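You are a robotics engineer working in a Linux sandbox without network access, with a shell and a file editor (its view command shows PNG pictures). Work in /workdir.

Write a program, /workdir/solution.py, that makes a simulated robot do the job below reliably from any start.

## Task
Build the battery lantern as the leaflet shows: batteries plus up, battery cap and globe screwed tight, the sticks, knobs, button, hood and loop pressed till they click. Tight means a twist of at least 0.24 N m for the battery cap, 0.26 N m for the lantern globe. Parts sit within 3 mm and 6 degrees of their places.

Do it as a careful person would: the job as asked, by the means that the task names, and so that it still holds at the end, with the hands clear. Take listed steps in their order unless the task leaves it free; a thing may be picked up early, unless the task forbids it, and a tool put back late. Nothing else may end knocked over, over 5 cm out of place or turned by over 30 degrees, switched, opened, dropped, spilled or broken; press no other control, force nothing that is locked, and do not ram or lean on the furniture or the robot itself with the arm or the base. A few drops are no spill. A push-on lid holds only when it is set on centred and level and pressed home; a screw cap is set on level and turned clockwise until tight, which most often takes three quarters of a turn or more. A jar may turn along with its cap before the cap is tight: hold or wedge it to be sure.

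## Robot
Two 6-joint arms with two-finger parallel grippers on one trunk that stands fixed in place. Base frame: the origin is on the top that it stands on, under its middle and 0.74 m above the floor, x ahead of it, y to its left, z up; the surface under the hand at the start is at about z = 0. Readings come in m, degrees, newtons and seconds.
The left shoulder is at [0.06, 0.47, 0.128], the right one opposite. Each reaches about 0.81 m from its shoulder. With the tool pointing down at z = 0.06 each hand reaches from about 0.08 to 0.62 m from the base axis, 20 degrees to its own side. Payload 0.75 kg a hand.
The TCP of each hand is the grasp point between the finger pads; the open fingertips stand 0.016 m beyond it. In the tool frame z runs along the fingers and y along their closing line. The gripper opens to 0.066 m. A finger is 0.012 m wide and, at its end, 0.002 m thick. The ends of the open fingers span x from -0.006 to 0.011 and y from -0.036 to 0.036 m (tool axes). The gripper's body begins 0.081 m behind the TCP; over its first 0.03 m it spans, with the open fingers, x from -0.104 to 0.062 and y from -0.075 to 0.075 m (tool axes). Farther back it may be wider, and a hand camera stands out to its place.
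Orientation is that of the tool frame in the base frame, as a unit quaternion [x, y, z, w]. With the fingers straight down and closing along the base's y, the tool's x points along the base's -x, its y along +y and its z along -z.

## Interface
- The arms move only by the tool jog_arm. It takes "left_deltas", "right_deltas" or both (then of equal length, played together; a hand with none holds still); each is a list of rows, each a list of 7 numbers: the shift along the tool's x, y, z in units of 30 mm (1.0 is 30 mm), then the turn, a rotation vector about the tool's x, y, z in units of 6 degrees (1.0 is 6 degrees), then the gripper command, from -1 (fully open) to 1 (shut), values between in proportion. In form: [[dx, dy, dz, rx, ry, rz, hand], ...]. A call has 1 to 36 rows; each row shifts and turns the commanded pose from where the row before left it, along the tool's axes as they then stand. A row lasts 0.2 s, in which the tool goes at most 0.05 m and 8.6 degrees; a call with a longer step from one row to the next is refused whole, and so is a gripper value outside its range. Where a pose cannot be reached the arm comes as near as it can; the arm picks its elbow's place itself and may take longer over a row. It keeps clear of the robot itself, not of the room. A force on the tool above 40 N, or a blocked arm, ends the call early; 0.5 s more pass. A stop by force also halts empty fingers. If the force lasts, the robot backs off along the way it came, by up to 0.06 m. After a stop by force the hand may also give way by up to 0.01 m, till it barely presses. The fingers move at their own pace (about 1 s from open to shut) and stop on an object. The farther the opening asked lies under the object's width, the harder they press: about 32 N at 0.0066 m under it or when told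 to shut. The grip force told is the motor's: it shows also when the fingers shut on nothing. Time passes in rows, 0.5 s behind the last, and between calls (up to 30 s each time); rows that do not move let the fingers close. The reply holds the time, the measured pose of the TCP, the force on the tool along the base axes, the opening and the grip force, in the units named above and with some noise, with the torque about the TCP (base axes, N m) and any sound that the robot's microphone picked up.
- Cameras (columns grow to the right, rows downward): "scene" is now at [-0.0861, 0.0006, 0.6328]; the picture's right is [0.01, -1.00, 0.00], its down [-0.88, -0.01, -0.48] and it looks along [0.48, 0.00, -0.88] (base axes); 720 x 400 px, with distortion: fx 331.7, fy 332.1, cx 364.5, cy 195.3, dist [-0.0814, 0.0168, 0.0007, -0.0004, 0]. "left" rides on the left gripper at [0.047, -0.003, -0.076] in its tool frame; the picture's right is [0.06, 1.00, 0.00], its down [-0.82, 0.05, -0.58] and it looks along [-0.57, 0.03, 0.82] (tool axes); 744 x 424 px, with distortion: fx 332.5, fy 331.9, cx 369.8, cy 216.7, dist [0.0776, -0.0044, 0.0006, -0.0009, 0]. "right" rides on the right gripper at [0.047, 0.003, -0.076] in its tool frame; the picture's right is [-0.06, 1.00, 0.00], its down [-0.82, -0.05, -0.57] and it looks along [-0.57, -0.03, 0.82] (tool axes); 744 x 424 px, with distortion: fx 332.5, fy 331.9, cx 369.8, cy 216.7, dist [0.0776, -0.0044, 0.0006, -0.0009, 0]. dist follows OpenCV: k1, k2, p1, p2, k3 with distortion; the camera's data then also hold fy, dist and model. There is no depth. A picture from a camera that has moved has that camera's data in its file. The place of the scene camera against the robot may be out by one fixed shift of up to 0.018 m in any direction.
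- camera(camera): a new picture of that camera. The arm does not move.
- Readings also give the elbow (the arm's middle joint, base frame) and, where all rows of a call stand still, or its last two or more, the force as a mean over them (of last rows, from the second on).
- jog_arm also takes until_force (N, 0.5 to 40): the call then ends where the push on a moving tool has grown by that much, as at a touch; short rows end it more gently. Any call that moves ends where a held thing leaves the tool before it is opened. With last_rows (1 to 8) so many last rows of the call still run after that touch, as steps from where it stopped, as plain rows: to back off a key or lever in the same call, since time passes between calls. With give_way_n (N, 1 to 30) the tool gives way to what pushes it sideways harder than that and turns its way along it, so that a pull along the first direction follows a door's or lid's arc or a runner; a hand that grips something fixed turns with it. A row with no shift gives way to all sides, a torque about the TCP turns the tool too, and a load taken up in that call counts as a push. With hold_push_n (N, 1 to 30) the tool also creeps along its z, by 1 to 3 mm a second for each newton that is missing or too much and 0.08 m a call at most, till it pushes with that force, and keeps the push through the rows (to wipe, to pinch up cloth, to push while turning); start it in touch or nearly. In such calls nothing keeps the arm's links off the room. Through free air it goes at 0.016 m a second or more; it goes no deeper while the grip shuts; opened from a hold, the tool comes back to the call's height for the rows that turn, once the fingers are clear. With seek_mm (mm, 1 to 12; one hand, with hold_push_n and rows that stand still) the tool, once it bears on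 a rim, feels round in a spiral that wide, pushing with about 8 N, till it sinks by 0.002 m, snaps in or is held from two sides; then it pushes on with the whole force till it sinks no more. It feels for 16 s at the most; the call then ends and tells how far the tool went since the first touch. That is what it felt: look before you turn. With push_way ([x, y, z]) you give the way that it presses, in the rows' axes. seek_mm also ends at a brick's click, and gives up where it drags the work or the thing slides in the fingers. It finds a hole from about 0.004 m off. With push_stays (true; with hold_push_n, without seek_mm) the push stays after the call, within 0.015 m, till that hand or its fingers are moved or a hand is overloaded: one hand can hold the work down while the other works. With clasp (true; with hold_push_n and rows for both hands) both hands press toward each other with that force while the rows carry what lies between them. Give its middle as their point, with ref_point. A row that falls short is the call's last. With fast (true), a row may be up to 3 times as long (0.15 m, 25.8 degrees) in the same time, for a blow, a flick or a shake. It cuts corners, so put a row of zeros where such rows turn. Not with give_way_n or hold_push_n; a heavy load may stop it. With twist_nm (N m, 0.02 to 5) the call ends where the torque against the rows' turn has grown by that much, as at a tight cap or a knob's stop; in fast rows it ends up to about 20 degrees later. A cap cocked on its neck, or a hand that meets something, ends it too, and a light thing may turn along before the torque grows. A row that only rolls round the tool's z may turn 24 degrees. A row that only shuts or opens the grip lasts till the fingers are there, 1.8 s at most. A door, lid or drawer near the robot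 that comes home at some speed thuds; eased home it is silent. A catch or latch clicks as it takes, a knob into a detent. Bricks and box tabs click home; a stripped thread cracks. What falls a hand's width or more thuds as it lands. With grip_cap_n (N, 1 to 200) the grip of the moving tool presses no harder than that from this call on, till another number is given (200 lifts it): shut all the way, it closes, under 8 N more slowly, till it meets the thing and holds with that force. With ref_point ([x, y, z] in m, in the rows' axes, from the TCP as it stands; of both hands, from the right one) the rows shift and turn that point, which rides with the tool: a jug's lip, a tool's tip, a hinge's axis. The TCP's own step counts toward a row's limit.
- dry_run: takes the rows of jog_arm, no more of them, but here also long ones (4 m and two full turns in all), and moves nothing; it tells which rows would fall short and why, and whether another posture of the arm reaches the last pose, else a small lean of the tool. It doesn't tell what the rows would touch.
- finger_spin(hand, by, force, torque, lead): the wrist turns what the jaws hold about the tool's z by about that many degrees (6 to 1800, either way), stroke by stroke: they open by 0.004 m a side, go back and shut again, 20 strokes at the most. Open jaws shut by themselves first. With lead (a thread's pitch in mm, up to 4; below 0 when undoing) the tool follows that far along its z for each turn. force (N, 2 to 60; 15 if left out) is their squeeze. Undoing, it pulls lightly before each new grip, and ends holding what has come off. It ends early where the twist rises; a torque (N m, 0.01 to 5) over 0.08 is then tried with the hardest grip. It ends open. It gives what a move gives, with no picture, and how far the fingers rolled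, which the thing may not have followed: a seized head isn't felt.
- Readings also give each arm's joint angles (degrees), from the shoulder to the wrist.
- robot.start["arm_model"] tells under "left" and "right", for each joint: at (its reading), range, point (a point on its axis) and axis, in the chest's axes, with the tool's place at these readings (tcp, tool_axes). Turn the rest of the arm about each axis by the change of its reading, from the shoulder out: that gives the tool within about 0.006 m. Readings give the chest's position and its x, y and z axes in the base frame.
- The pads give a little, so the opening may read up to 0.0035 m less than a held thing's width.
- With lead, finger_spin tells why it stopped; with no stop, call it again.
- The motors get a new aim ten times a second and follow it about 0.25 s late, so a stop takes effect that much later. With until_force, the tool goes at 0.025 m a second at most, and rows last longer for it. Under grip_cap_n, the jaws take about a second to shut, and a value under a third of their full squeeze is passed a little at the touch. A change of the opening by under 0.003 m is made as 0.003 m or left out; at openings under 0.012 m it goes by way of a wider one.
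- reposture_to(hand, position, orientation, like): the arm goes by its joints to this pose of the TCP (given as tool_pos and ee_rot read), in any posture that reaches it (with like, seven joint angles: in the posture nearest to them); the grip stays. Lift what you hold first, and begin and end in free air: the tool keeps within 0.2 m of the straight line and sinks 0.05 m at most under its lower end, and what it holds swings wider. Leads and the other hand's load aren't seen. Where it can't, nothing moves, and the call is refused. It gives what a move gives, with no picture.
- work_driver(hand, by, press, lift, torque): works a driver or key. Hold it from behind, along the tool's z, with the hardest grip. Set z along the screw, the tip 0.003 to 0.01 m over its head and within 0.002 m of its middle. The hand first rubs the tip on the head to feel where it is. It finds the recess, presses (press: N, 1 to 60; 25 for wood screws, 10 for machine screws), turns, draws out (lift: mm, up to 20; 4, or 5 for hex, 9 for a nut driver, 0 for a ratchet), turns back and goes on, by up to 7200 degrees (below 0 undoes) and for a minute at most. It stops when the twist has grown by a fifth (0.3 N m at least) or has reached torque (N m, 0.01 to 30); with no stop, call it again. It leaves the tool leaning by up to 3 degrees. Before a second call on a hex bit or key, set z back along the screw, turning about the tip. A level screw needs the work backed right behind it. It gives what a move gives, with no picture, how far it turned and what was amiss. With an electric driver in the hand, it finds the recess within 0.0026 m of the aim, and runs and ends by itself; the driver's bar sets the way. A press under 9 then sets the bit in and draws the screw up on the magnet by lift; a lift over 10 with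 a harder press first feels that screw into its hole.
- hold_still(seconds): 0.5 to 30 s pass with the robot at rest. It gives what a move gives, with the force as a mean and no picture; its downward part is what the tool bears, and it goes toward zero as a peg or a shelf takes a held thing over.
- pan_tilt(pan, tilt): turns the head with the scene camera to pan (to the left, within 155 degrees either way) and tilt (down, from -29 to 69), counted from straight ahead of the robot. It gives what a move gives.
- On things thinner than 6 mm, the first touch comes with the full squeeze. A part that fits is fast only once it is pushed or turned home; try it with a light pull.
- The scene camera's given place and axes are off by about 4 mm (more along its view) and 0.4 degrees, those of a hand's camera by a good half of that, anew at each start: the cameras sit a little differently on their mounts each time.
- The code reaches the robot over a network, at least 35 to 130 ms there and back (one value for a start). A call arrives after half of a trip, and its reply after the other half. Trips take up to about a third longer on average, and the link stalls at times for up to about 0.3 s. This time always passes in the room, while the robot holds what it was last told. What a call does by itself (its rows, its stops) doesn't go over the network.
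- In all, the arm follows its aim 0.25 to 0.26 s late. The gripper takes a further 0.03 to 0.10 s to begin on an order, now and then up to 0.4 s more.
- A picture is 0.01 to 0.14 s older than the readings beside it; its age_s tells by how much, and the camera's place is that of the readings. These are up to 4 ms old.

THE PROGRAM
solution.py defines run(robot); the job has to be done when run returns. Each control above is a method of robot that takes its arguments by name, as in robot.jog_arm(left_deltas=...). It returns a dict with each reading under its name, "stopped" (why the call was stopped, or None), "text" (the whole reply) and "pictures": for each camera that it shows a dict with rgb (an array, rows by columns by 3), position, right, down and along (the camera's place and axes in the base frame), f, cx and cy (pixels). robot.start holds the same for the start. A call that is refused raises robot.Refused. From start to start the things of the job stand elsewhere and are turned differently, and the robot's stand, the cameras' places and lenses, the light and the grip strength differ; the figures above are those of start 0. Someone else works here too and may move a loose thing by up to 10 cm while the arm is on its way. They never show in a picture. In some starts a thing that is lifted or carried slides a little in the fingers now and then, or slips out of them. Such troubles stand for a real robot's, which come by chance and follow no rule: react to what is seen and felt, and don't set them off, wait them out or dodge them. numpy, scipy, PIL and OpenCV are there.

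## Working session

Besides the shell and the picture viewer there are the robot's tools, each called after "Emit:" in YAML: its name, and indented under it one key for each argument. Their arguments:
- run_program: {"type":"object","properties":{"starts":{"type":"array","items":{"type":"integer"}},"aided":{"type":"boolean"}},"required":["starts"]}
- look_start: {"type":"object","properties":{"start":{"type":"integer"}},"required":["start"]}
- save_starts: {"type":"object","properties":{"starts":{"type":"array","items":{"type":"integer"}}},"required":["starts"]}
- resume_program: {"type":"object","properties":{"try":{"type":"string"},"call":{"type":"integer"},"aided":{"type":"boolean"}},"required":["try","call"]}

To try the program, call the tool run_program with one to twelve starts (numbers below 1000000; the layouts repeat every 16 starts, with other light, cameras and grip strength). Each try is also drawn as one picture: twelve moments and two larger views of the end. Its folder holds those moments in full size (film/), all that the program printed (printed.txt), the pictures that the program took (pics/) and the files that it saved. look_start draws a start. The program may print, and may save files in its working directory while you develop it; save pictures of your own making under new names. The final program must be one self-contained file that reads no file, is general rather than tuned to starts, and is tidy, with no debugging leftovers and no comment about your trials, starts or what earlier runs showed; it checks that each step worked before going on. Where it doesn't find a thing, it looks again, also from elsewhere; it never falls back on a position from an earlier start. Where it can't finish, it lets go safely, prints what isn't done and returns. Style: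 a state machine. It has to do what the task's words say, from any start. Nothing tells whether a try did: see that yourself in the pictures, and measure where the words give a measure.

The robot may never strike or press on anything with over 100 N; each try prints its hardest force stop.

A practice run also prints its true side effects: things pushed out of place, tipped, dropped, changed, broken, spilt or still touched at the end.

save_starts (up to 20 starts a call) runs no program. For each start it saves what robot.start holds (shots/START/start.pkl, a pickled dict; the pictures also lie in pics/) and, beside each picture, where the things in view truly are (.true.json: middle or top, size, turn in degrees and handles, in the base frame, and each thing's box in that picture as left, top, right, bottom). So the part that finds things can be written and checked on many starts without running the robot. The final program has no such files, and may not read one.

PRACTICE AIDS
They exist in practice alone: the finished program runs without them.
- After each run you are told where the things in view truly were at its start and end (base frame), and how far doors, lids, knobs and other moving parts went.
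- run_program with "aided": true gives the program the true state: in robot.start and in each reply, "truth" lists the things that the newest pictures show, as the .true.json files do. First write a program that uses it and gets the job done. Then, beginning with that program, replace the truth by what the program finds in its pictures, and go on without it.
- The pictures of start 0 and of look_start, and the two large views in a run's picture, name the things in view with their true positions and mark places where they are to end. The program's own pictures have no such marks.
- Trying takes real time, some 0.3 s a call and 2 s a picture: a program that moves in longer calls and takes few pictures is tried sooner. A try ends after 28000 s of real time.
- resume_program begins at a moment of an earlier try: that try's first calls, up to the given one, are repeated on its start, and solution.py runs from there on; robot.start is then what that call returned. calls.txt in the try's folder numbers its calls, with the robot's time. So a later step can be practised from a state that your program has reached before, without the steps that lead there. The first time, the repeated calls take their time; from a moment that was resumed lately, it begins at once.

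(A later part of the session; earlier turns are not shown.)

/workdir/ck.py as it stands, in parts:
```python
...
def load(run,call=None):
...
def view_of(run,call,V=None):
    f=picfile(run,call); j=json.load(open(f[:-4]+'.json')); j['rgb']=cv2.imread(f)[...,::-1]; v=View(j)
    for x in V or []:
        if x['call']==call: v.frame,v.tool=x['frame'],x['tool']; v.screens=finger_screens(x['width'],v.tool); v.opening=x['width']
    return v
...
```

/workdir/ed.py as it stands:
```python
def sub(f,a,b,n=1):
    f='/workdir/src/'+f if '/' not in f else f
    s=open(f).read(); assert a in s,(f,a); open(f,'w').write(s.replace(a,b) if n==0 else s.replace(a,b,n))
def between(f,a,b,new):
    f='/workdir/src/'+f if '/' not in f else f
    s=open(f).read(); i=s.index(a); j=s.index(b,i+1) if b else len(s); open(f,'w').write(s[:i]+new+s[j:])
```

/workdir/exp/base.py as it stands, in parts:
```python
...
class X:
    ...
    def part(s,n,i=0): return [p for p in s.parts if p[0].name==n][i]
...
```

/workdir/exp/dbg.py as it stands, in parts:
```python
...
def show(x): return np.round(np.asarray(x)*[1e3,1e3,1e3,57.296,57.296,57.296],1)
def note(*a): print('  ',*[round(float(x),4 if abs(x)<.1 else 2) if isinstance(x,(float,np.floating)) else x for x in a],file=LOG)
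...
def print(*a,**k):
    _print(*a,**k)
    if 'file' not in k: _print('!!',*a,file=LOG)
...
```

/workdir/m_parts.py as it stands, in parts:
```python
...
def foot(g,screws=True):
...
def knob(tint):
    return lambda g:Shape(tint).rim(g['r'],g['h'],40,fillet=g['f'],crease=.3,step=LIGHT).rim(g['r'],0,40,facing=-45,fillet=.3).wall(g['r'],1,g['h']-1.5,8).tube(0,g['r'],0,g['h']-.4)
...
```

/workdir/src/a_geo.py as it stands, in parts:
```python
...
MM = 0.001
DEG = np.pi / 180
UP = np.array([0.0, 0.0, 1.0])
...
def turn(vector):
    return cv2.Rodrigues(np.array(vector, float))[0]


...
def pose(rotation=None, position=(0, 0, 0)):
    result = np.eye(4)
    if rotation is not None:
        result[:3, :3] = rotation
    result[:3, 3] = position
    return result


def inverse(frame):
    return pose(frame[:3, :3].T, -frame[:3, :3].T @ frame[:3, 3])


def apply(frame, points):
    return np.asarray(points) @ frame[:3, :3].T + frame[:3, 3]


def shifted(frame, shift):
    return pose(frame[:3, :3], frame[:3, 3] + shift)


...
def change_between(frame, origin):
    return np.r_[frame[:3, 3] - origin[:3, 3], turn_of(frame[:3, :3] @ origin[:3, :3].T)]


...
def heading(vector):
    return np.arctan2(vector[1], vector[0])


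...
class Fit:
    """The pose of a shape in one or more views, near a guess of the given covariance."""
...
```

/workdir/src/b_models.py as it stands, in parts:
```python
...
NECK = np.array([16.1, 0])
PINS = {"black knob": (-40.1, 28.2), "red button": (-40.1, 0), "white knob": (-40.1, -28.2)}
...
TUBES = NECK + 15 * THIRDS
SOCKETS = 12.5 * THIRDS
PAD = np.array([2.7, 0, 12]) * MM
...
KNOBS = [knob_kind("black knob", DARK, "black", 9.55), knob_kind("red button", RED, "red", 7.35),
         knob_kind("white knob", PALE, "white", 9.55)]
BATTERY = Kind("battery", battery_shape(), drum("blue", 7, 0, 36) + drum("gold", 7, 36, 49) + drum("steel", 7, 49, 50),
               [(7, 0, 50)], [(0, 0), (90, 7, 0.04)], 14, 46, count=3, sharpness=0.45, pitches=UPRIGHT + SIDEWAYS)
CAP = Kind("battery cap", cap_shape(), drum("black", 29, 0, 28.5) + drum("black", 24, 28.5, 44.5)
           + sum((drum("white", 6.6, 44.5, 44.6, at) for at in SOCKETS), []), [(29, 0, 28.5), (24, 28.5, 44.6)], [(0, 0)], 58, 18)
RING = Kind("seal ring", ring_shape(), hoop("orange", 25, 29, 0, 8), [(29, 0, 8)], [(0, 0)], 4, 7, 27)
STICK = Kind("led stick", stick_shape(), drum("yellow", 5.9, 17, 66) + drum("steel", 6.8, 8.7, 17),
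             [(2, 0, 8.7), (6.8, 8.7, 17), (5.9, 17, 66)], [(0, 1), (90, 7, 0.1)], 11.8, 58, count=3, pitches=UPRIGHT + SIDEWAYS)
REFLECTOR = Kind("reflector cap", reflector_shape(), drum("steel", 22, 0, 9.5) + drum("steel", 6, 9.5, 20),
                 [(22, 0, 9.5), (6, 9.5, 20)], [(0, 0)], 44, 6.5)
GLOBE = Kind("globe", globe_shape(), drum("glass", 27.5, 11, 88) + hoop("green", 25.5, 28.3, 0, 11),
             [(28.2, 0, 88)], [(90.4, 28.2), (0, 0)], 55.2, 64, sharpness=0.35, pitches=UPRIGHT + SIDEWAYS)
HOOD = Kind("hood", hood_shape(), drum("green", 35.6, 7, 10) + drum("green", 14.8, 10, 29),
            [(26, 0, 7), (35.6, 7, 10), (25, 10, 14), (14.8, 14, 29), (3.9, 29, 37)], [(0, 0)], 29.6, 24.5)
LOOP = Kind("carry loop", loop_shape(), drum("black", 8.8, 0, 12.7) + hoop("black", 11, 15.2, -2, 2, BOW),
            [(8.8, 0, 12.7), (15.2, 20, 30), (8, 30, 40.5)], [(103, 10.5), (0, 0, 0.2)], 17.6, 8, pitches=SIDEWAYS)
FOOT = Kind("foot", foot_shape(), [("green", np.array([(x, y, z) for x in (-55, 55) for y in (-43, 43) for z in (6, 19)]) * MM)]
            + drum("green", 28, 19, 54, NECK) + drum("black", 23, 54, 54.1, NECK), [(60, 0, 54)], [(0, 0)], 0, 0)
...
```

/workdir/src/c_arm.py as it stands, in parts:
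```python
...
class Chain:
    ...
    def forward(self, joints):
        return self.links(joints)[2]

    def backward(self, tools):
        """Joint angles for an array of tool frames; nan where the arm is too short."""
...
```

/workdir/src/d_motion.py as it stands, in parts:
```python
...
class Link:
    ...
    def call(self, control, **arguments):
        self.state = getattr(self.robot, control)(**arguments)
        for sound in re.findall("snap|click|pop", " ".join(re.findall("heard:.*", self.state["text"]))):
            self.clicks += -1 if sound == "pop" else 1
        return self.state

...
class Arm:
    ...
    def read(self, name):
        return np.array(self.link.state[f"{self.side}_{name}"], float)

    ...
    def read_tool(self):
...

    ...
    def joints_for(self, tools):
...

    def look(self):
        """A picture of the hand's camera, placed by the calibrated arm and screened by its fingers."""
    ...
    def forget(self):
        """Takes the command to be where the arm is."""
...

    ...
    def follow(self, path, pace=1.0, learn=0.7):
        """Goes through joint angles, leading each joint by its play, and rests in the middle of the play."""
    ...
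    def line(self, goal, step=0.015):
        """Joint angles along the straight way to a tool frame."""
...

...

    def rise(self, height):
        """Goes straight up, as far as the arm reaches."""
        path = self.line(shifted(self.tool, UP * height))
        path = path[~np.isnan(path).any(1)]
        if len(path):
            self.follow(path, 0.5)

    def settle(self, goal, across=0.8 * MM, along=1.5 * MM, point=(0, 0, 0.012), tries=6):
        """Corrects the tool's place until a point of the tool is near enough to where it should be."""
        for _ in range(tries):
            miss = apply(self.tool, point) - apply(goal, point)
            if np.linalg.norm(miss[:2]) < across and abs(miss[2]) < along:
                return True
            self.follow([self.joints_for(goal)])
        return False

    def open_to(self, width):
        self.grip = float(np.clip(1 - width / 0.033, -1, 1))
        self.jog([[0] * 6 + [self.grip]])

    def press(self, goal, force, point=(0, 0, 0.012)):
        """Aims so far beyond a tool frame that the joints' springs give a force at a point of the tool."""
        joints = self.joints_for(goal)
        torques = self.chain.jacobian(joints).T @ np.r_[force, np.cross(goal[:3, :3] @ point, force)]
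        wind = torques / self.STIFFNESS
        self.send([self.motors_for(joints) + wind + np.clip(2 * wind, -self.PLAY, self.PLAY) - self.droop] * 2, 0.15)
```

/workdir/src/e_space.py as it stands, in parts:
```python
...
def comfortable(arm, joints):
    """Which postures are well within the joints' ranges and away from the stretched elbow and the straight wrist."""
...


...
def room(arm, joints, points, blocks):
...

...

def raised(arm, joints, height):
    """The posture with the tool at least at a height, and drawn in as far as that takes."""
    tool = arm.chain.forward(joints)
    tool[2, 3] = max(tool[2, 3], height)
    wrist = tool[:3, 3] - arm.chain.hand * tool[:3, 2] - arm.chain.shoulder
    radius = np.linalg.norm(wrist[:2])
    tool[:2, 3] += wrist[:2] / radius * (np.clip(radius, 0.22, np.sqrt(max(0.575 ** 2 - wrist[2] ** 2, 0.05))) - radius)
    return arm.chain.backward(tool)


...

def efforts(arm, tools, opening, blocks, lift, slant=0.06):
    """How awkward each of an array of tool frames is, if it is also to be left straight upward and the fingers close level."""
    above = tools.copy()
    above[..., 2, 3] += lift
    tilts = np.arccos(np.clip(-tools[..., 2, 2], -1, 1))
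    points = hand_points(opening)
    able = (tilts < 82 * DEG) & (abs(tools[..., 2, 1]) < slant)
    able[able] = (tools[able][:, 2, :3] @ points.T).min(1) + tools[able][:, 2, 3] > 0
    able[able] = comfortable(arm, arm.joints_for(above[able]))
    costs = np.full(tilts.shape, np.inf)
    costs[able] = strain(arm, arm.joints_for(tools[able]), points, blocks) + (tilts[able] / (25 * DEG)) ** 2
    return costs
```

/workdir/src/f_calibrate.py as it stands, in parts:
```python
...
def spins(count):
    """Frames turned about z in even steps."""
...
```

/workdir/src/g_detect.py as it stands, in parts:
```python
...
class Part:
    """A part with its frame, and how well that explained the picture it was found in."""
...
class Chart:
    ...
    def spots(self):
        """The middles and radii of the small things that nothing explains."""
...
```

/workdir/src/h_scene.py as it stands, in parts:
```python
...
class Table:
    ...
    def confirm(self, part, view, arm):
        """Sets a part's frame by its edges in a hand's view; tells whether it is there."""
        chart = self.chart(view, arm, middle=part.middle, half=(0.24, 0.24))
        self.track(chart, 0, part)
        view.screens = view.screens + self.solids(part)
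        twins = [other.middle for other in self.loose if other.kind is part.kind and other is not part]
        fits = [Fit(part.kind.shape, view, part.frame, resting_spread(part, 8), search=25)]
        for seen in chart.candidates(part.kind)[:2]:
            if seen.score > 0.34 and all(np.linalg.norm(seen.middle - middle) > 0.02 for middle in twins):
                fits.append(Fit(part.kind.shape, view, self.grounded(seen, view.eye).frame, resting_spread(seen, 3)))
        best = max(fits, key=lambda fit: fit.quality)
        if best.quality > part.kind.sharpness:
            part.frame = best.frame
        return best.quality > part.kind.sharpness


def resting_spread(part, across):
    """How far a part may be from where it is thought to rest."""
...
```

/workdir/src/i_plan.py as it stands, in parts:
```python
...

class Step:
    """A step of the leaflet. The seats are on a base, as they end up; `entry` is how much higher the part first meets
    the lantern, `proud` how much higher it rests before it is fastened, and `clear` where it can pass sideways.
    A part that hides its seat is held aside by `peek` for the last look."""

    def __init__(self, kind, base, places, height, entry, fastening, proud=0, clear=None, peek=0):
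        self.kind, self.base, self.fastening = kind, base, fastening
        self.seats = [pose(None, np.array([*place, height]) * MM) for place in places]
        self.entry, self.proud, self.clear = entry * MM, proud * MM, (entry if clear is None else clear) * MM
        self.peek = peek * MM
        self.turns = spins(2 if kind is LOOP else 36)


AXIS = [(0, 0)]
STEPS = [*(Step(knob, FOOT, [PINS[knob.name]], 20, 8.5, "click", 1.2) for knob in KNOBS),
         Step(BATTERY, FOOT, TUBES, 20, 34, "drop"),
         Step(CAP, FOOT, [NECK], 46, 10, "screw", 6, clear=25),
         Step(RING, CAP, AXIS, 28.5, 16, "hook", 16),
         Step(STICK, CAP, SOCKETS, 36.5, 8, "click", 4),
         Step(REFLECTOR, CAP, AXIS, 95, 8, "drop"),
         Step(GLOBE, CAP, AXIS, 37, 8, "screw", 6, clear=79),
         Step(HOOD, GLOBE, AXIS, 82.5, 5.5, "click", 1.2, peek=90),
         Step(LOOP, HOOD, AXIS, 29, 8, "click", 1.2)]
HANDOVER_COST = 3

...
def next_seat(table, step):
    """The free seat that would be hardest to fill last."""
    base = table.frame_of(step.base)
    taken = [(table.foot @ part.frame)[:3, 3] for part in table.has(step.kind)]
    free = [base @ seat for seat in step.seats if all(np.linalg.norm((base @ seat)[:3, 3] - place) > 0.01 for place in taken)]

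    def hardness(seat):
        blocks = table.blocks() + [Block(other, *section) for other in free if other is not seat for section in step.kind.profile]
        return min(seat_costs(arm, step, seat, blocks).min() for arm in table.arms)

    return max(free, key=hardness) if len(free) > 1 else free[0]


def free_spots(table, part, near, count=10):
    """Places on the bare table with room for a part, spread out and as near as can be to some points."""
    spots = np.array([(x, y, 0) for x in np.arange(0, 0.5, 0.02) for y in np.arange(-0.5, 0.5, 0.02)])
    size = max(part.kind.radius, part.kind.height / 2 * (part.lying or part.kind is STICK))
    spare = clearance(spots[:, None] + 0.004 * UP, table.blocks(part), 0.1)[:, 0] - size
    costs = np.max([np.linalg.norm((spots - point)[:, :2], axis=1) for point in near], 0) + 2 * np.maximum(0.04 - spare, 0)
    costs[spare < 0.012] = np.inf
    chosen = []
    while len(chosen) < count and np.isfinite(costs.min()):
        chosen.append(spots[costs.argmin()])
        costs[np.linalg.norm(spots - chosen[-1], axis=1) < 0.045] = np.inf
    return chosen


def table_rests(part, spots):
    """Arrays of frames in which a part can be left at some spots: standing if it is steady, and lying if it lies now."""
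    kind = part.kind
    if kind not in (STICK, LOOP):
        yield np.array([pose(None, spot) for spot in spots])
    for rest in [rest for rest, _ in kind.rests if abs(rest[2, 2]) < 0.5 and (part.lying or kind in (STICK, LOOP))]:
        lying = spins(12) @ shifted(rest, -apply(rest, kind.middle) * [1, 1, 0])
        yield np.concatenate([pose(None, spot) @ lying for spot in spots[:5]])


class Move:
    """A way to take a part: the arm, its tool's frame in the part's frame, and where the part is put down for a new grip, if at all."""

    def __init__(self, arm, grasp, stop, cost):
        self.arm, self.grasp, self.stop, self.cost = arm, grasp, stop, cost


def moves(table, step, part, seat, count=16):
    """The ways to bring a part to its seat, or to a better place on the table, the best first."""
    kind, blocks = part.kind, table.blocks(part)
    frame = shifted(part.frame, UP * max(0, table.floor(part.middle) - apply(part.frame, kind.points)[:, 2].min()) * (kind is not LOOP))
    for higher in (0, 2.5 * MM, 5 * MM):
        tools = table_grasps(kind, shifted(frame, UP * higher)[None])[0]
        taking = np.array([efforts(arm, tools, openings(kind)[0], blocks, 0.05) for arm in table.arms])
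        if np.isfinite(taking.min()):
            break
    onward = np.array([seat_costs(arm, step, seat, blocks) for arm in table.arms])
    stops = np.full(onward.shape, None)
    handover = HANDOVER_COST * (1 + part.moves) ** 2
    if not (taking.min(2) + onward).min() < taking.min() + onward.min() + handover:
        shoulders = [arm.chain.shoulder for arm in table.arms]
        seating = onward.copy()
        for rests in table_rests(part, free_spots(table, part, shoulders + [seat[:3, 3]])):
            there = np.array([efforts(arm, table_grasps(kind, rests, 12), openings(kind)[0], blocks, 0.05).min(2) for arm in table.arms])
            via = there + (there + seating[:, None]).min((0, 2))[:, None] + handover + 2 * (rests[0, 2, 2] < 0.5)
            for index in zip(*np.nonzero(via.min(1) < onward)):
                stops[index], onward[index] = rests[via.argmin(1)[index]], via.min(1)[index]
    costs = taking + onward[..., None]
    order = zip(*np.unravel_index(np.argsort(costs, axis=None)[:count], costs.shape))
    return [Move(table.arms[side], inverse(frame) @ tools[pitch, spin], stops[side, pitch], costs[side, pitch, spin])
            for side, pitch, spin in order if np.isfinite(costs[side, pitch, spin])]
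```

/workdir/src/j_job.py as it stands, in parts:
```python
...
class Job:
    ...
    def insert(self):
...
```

```bash
cd /workdir; grep -v pic runs/025_start17/log.txt | sed 's/  */ /g; s/\[ /[/g' | awk '/hover/{printf "\n%s ", $1; printf "(%s %s %s)",$3,$4,$5; next} /held|>>/{printf "\n   %s",$0; next} {printf " | %s (%s %s %s) F%s",$1,$2,$3,$4,$NF}' | tr -d '[]' | cut -c1-330
```

```text
 | 51 (t=131 cpu=1 insert) Fknob
A0 (0.6 -0.2 9.5) | 1 (0.4 -0.1 7.6) F-0.4 | 2 (-0.2 0.7 5.7) F0.6 | 3 (-0.3 0.6 4.6) F-0.3
A1 (1.1 -0.9 11.5) | 1 (1. -3.3 11.6) F7.2 | 2 (1.1 -3.7 11.6) F8.2 | 3 (1.1 -3.7 11.6) F10.1
A2 (0.2 0.5 11.5) | 1 (-0.1 2.4 5.) F-0.5 | 2 (0.4 1.6 2.9) F2.6 | 3 (0.4 1.6 2.8) F5.6
A3 (-1.4 -0.2 12.7) | 1 (-0.4 -1.6 11.6) F6.1 | 2 (-0.5 -1.1 11.5) F4.9 | 3 (-0.5 -1.1 11.5) F5.3
A4 (-0.8 -0.1 11.6) | 1 (0.5 -0.5 9.2) F | 2 (0.1 0.7 7.3) F-0.1 | 3 (0.3 0.2 5.8) F0.4
A5 (0.7 0.1 14.) | 1 (0.7 -0.1 9.5) F | 2 (0.6 0.4 9.5) F-0.2 | 3 (0.6 0.6 9.2) F-0.6
    held 0.87 48 0.2 0. -0.2 -0. 0.1 -0.3
A6 (-1.9 0.3 11.2) | 1 (-0. -0. 9.3) F | 2 (-0.1 0.1 8.6) F1.5 | 3 (-0.1 0. 8.2) F0.5
A7 (0.2 0.2 11.1) | 1 (-0.4 -0.6 10.5) F-0.2 | 2 (-0.6 0.4 10.4) F-0.3 | 3 (-0.7 0.6 10.2) F-0.3
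A8 (0.1 -0.4 9.4) | 1 (0.2 -0.1 9.3) F-0.2 | 2 (-0.2 -0.4 9.2) F0.2 | 3 (-0.2 -0.1 8.5) F1.3
A9 (-0.7 0.2 11.2) | 1 (-0.1 -0.8 10.7) F-0.5 | 2 (-0.5 -0.9 10.6) F1.6 | 3 (-0.5 -0.8 10.4) F0.6
A10 (-0.3 0.3 10.2) | 1 (0.2 -1. 10.4) F-0.4 | 2 (-0.3 -1.1 10.3) F0.2 | 3 (-0.3 -1.1 10.1) F0.7
A11 (1. -0.1 10.4) | 1 (0.4 0.5 9.8) F-0.9 | 2 (0.5 1.2 8.2) F0.7 | 3 (0.5 1.1 7.9) F1.5
    held 0.89 48 0. 0. 0. -0. -0. -0.3
A12 (-1.6 -1.4 11.9) | 1 (-1.2 -2.9 11.7) F2.2 | 2 (-1.3 -2.9 11.7) F4.1 | 3 (-1.3 -2.9 11.7) F4.6
A13 (0.1 0.3 10.5) | 1 (-0.3 -0.5 10.1) F3.2 | 2 (-0.6 0.4 6.6) F0.2 | 3 (-0.7 0.6 3.4) F2.6
A14 (-0.3 0.2 12.4) | 1 (-0.5 -0.2 8.9) F1.4 | 2 (-1. 0.3 6.5) F0.2 | 3 (-1. 0.1 5.7) F0.2
A15 (1.8 -1.6 12.) | 1 (2.1 -2.7 11.6) F3.9 | 2 (2.1 -2.7 11.6) F | 3 (2.1 -2.7 11.6) F
A16 (-0.9 2.4 9.6) | 1 (-0.5 0.9 9.8) F | 2 (-0.3 0.4 9.) F1.3 | 3 (-0.4 0.5 8.3) F1.4
A17 (0. -0.4 10.2) | 1 (0.3 0.9 7.7) F-0.7 | 2 (-0.1 0. 7.) F-0.6 | 3 (-0.1 -0.1 6.8) F
    held 0.85 48 0. 0. -0. -0. 0.3 -0.2
B0 (0.7 -1.8 11.6) | 1 (0.8 0.7 9.3) F | 2 (0.2 1.2 7.9) F | r1.5 (0.3 0.9 6.) F0.3 | p (0.4 0.9 4.3) F0.8
    held 0.86 48 -0. -0. 0. 0. 0. 0.
B1 (1.5 1.7 10.8) | 1 (0.7 1.3 9.8) F0.4 | 2 (0.8 1.2 9.8) F2.2 | r1.5 (0.5 1.7 9.6) F0.6 | p (0.5 1.8 9.5) F1.2 | r2.5 (-0.8 1. 9.) F0.4 | p (-0.8 1.1 8.9) F0.9 | r3.5 (0.5 0.8 7.5) F0.9 | p (0.4 0.8 7.4) F0.3
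    held 0.87 48 0. 0. 0. -0. 0.1 -0. 
B2 (0.2 1.9 11.5) | 1 (-0. 1.8 8.7) F-0.6 | 2 (-0.3 1.2 8.7) F1.3 | r1.5 (0. 0.4 8.3) F0.5 | p (0. 0.6 8.2) F | r2.5 (-0.5 1.6 8.) F-0.1 | p (-0.5 1.6 8.) F0.2 | r3.5 (-0.6 1. 7.2) F0.2 | p (-0.6 1.1 7.1) F-0.2
    held 0.8 48 0. -0. -0.1 -0. -0. -0.1
B3 (-1.2 2.4 10.) | 1 (-1.4 1.1 9.6) F-0.5 | 2 (-1.6 1.3 8.6) F0.4 | r1.5 (-1.5 2.1 8.3) F0.6 | p (-1.5 2.1 8.2) F0.3 | r2.5 (-1.7 2.1 6.8) F | p (-1.7 2.1 6.8) F-0.4 | r3.5 (-1.1 1.5 6.2) F0.6 | p (-1.2 1.7 6.2) F-0.5
    held 0.82 48 -0. 0. -0. -0. -0. -0.2
B4 (-1.6 1.1 10.2) | 1 (-1.2 -0.9 9.4) F1.2 | 2 (-1.5 -0.5 8.4) F0.8 | r1.5 (-1.3 0.2 7.) F0.4 | p (-1.4 -0.2 6.8) F0.5 | r2.5 (-1.4 -0.2 4.7) F1.3 | p (-1.4 -0.2 4.3) F1.8
    held 0.86 48 -0. 0. 0.1 0. 0.1 0. 
B5 (-1.4 -1. 11.3) | 1 (-0.8 -1.9 10.4) F0.8 | 2 (-0.4 -1.4 10.) F2.9 | r1.5 (-0.9 -0.6 9.4) F0.9 | p (-0.9 -0.6 9.3) F0.8 | r2.5 (-1. -0.3 7.1) F0.6 | p (-1.2 -0.5 6.) F2.7
    held 0.86 48 0. -0. -0. 0. 0.1 0. 
B6 (-0.7 -1.5 11.9) | 1 (-0.4 -1.3 10.3) F2.7 | 2 (-0.8 -0. 8.5) F-0.2 | r1.5 (-0.9 -0. 7.) F0.6 | p (-0.9 -0.1 6.9) F1.9 | r2.5 (-0.6 0.1 4.3) F-0.1 | p (-0.6 -0.1 4.1) F2.6
    held 0.89 48 -0. -0. 0. 0. 0.1 0. 
B7 (0.2 -0.2 12.6) | 1 (1.5 -2.1 11.5) F3.3 | 2 (1.1 -0.6 11.1) F0.6 | r1.5 (0.4 -0.6 10.1) F2.5 | p (0.4 -0.5 10.) F4.2 | r2.5 (-0.6 -0.7 9.6) F1.2 | p (-0.5 -0.7 9.5) F1.3 | r3.5 (0.3 -0.2 7.3) F-0.2 | p (0.4 -0.2 7.1) F1.8
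    held 0.86 48 0.1 -0. -0.1 -0. 0.1 -0. 
C0 (1.7 -0.2 10.6)
    >> 267 jog_arm the left tool went since the first touch: -0.0004, 0.0007, -0.0067 | stopped in row 3 (left hand): it sank and bears again, or is held from two sides; the commanded pose is now the measured one | seek (5.0s 0.2 -0.2) F4.2
    held 0.9 49 0.4 0. 0. 0.1 1.9 -0.5
C1 (0.8 0.2 11.5)
    >> 273 jog_arm the left tool went since the first touch: -0.0004, 0.0007, -0.0069 | stopped in row 3 (left hand): it sank and bears again, or is held from two sides; the commanded pose is now the measured one | seek (4.5s 0.3 0.1) F5.8
    held 0.85 48 0.1 -0. -0.1 0. 0.5 -0.2
C2 (-0.8 1.3 12.8)
    >> 279 jog_arm the left tool went since the first touch: 0.0, 0.0009, -0.0071 | stopped in row 3 (left hand): it sank and bears again, or is held from two sides; the commanded pose is now the measured one | seek (3.7s -0.1 -0.3) F4.2
    held 0.91 49 0.2 -0. -0. -0. 0.9 0.6
C3 (-1.4 -0.2 11.9)
    >> 284 jog_arm the left tool went since the first touch: -0.0009, 0.0054, -0.0087 | stopped in row 3 (left hand): it sank and bears again, or is held from two sides; the commanded pose is now the measured one | seek (9.2s -1.7 1.6) F
    held 0.86 49 0.1 0. 0.1 0. 0.9 0. 
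C4 (-0.3 -0.5 11.7)
    >> 290 jog_arm the left tool went since the first touch: -0.0015, 0.004, -0.0088 | stopped in row 3 (left hand): it sank and bears again, or is held from two sides; the commanded pose is now the measured one | seek (8.7s -1.1 -0.9) F5.3
    held 0.79 50 0.9 0. -0.6 0.1 0.2 -1.6
C5 (1. -4.5 11.9)
    >> 296 jog_arm the left tool went since the first touch: -0.0017, 0.0067, -0.0057 | seek (18.4s -0.8 0.4) F
    held 0.63 50 0.8 -0.1 -0.3 -0. 1.7 0.7
```

```bash
cd /workdir && mkdir -p bak && cp -r src bak/src_v1 && cat > p1.py <<'E'
from ed import *
f='d_motion.py'
between(f,'    def rise(self','    def open_to','''    def rise(self, height):
        """Goes straight up, as far as that keeps the elbow bent."""
        path = self.line(shifted(self.tool, UP * height), 0.008)
        path = path[path[:, 2] > self.chain.crook + 12 * DEG]
        if len(path):
            self.follow(path, 0.5)

    def settle(self, goal, across=0.8 * MM, along=1.5 * MM, point=PAD, tries=6):
        """Corrects the tool's place until a point of the tool is near enough to where it should be."""
        for _ in range(tries):
            miss = apply(self.tool, point) - apply(goal, point)
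            if np.linalg.norm(miss[:2]) < across and abs(miss[2]) < along:
                return
            self.follow([self.joints_for(goal)])

    def lower(self, goal, point=PAD, stride=2.5 * MM):
        """Goes down to a tool frame in strides, each aimed anew; tells whether it got there without meeting anything."""
        free, stalls = self.read("force")[2], 0
        height = apply(self.tool, point)[2] - apply(goal, point)[2]
        while height > 0.7 * MM and stalls < 3:
            droop = self.droop.copy()
            self.follow([self.joints_for(shifted(goal, UP * max(height - stride, 0)))])
            before, height = height, apply(self.tool, point)[2] - apply(goal, point)[2]
            stalls = stalls + 1 if before - height < 0.4 * MM else 0
            note("   v", show(change_between(self.tool @ pose(None, point), goal @ pose(None, point)))[:3], self.read("force"))
            if self.read("force")[2] > free + 3.5:
                self.droop = droop
                return False
        return stalls < 3

    def seek(self, force):
        """Feels round for a hole under the held part, and pushes it in."""
        self.link.call("jog_arm", **{f"{self.side}_deltas": [[0] * 6 + [self.grip]] * 3}, hold_push_n=force, seek_mm=4,
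                       push_way=(-self.read_tool[2, :3]).tolist())
        self.forget()

    def untangle(self, joints):
        """Goes to a posture by the robot's own means if the elbow or the wrist has folded over."""
        if abs(self.read("joint angles")[[0, 1, 3, 4, 5, 6]] * DEG - self.motors).max() > 8 * DEG:
            tool = self.chain.forward(joints)
            self.link.call("reposture_to", hand=self.side, position=tool[:3, 3].tolist(), like=np.insert(joints / DEG, 2, 0).tolist(),
                           orientation=Rotation.from_matrix(tool[:3, :3]).as_quat().tolist())
            self.forget()

''')
sub(f,'def press(self, goal, force, point=(0, 0, 0.012))','def press(self, goal, force, point=PAD)')
f='e_space.py'
between(f,'def raised(','def efforts','''def raised(arm, joints, height, reach=np.inf):
    """The posture with the tool at least at a height, and the wrist drawn in to a reach or as far as that height takes."""
    tool = arm.chain.forward(joints)
    tool[2, 3] = max(tool[2, 3], height)
    wrist = tool[:3, 3] - arm.chain.hand * tool[:3, 2] - arm.chain.shoulder
    radius, most = np.linalg.norm(wrist[:2]), min(reach, np.sqrt(max(0.575 ** 2 - wrist[2] ** 2, 0.05)))
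    tool[:2, 3] += wrist[:2] / radius * (np.clip(radius, 0.22, most) - radius)
    return arm.chain.backward(tool)


def detours(arm, start, goal):
    """Lists of postures between two others, the low and short ones first."""
    yield []
    chance = np.random.default_rng(0)
    for height in (0.06, 0.09, 0.12, 0.15, 0.19, 0.23, 0.29):
        first, last = raised(arm, start, height), raised(arm, goal, height)
        yield [first, last]
        for reach in (0.38, 0.27) if abs(goal - start)[0] > 0.25 else ():
            yield [first, raised(arm, start, height, reach), raised(arm, goal, height, reach), last]
    for _ in range(50):
        first, last = (raised(arm, joints, chance.uniform(0.1, 0.3)) for joints in (start, goal))
        yield [first, (first + last) / 2 + chance.normal(0, [0.3, 0.3, 0.3, 0.1, 0.3, 0.3]), last]


def route(arm, goal, points, blocks, margin=0.022):
    """Joint angles that lead to the goal with room all the way, or else the roomiest way found; and its shortfall."""
    start = arm.joints
    ends = room(arm, np.array([start, goal]), points, blocks) - 2 * MM
    best = None, np.inf
    for vias in detours(arm, start, goal):
        if not vias or comfortable(arm, np.array(vias)).all():
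            corners = [start, *vias, goal]
            dense = np.vstack([np.linspace(a, b, int(abs(b - a) @ [30, 30, 20, 12, 12, 6]) + 2) for a, b in zip(corners, corners[1:])])
            places = arm.chain.forward(dense)[:, :3, 3]
            wanted = (ends + 0.2 * np.linalg.norm(places[:, None] - places[[0, -1]], axis=2)).min(1).clip(None, margin)
            shortfall = (wanted - room(arm, dense, points, blocks)).max()
            if shortfall < best[1] - 1 * MM:
                best = corners[1:], shortfall
            if shortfall < 1 * MM:
                break
    return best


''')
f='i_plan.py'
between(f,'class Step','HANDOVER_COST','''class Step:
    """A step of the leaflet. The seats are on a base, as they end up. Over its seat, a part can pass sideways at the
    height `clear`, has found its way in under the height `home`, and is let go or fastened from the height `proud`.
    A part that hides its seat is held aside by `peek` for the last look."""

    def __init__(self, kind, base, places, height, fastening, clear, home, proud, peek=0):
        self.kind, self.base, self.fastening = kind, base, fastening
        self.seats = [pose(None, np.array([*place, height]) * MM) for place in places]
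        self.clear, self.home, self.proud, self.peek = clear * MM, home * MM, proud * MM, peek * MM
        self.turns = spins(2 if kind is LOOP else 36)


AXIS = [(0, 0)]
STEPS = [*(Step(knob, FOOT, [PINS[knob.name]], 20, "click", 10, 7.5, 1.5) for knob in KNOBS),
         Step(BATTERY, FOOT, TUBES, 20, "drop", 34, 12, 4),
         Step(CAP, FOOT, [NECK], 46, "screw", 25, 10, 7),
         Step(RING, CAP, AXIS, 28.5, "hook", 16, 16, 16),
         Step(STICK, CAP, SOCKETS, 36.5, "click", 9.5, 7.3, 4.5),
         Step(REFLECTOR, CAP, AXIS, 95, "drop", 8, 4, 0),
         Step(GLOBE, CAP, AXIS, 37, "screw", 79, 10.5, 7),
         Step(HOOD, GLOBE, AXIS, 82, "click", 6, 3.5, 1.2, peek=90),
         Step(LOOP, HOOD, AXIS, 28.5, "click", 8.5, 5, 1.2)]
''')
sub(f,'''    free = [base @ seat for seat in step.seats if all(np.linalg.norm((base @ seat)[:3, 3] - place) > 0.01 for place in taken)]
''','''    seats = [pose(table.foot[:3, :3], (base @ seat)[:3, 3]) for seat in step.seats]
    free = [seat for seat in seats if all(np.linalg.norm(seat[:3, 3] - place) > 0.01 for place in taken)]
''')
sub(f,'''    costs[spare < 0.012] = np.inf
''','''    costs[(spare < 0.012) | (np.linalg.norm(spots, axis=1) < 0.11)] = np.inf
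''')
between(f,'def table_rests','class Move','''def table_rests(kind, spots):
    """Arrays of frames in which a part can be left at some spots: first standing, if it is steady, and then lying."""
    if kind not in (STICK, LOOP):
        yield np.array([pose(None, spot) for spot in spots])
    for rest in [rest for rest, _ in kind.rests if abs(rest[2, 2]) < 0.5]:
        lying = spins(12) @ shifted(rest, -apply(rest, kind.middle) * [1, 1, 0])
        yield np.concatenate([pose(None, spot) @ lying for spot in spots[:6]])


def laying_tools(kind, held, rests, lean):
    """The tool frames that hold a part on the table in some rests, or leaning from them by an angle."""
    squared = held @ pose(turn(UP * (heading(held[1, :3]) - np.pi / 2)))
    frames = rests[:, None] @ spins(24 if rests[0, 2, 2] > 0.5 else 2) @ pose(turn([0, lean, 0]))
    frames[..., 2, 3] -= (frames[..., 2, :3] @ kind.points.T).min(-1) + frames[..., 2, 3] if lean else 0
    return (frames @ inverse(squared)).reshape(-1, 4, 4)


''')
sub(f,'''    size = max(part.kind.radius, part.kind.height / 2 * (part.lying or part.kind is STICK))
''','''    size = max(part.kind.radius, part.kind.height / 2)
''')
sub(f,'''        seating = onward.copy()
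        for rests in table_rests(part, free_spots(table, part, shoulders + [seat[:3, 3]])):
''','''        for rests in list(table_rests(kind, free_spots(table, part, shoulders + [seat[:3, 3]])))[:1 if frame[2, 2] > 0.7 and kind is not LOOP else 2]:
''')
sub(f,'(there + seating[:, None])','(there + onward[:, None])')
sub(f,'if not (taking.min(2) + onward).min() < taking.min() + onward.min() + handover:','if not (taking.min(2) + onward).min() < taking.min() + onward.min() + handover:')
f='b_models.py'
sub(f,'14, 46, count=3','14, 42, count=3')
sub(f,'[(0, 0)], 4, 7, 27)','[(0, 0)], 4, 6.5, 27)')
f='h_scene.py'
sub(f,'''        best = max(fits, key=lambda fit: fit.quality)
        if best''','''        best = max(fits, key=lambda fit: fit.quality)
        if part.kind is BATTERY and abs(best.frame[2, 2]) < 0.7:
            reversed_part = Part(BATTERY, best.frame @ pose(turn([np.pi, 0, 0]), UP * 0.036))
            best = max(best, Fit(BATTERY.shape, view, reversed_part.frame, resting_spread(reversed_part, 3)), key=lambda fit: fit.quality)
        if best''')
E
python p1.py && cat > t36.py <<'E'
from ck import *
for c in (222,226,239,244,255,260,271,302,306):
    job,V=load('024_start18',c); v=view_of('024_start18',c,V); p=job.part
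    out=[]
    for T in (p.frame,p.frame@pose(turn([np.pi,0,0]),UP*0.036)):
        f=Fit(BATTERY.shape,v,T,resting_spread(p,3),search=12); out+=[round(f.quality,2),f.count,(f.frame[:3,3]*1e3).round(0)]
    print(c,job.state,*out)
E
python t36.py
```

```text
222 plan 0.6 98 [517. 334.   5.] 0.68 98 [482. 343.   5.]
226 take 0.64 98 [517. 334.   6.] 0.71 98 [482. 344.   5.]
239 plan 0.65 98 [518. 333.   5.] 0.66 98 [483. 343.   4.]
244 take 0.67 98 [518. 334.   5.] 0.68 98 [483. 344.   4.]
255 plan 0.72 98 [520. 330.   4.] 0.7 98 [486. 339.   3.]
260 take 0.7 98 [520. 330.   4.] 0.75 98 [485. 340.   3.]
271 plan 0.72 98 [524. 330.   4.] 0.71 98 [489. 339.   3.]
302 plan 0.85 86 [556. 360.   5.] 0.75 86 [547. 394.   5.]
306 take 0.79 86 [556. 360.   6.] 0.81 80 [547. 394.   5.]
```

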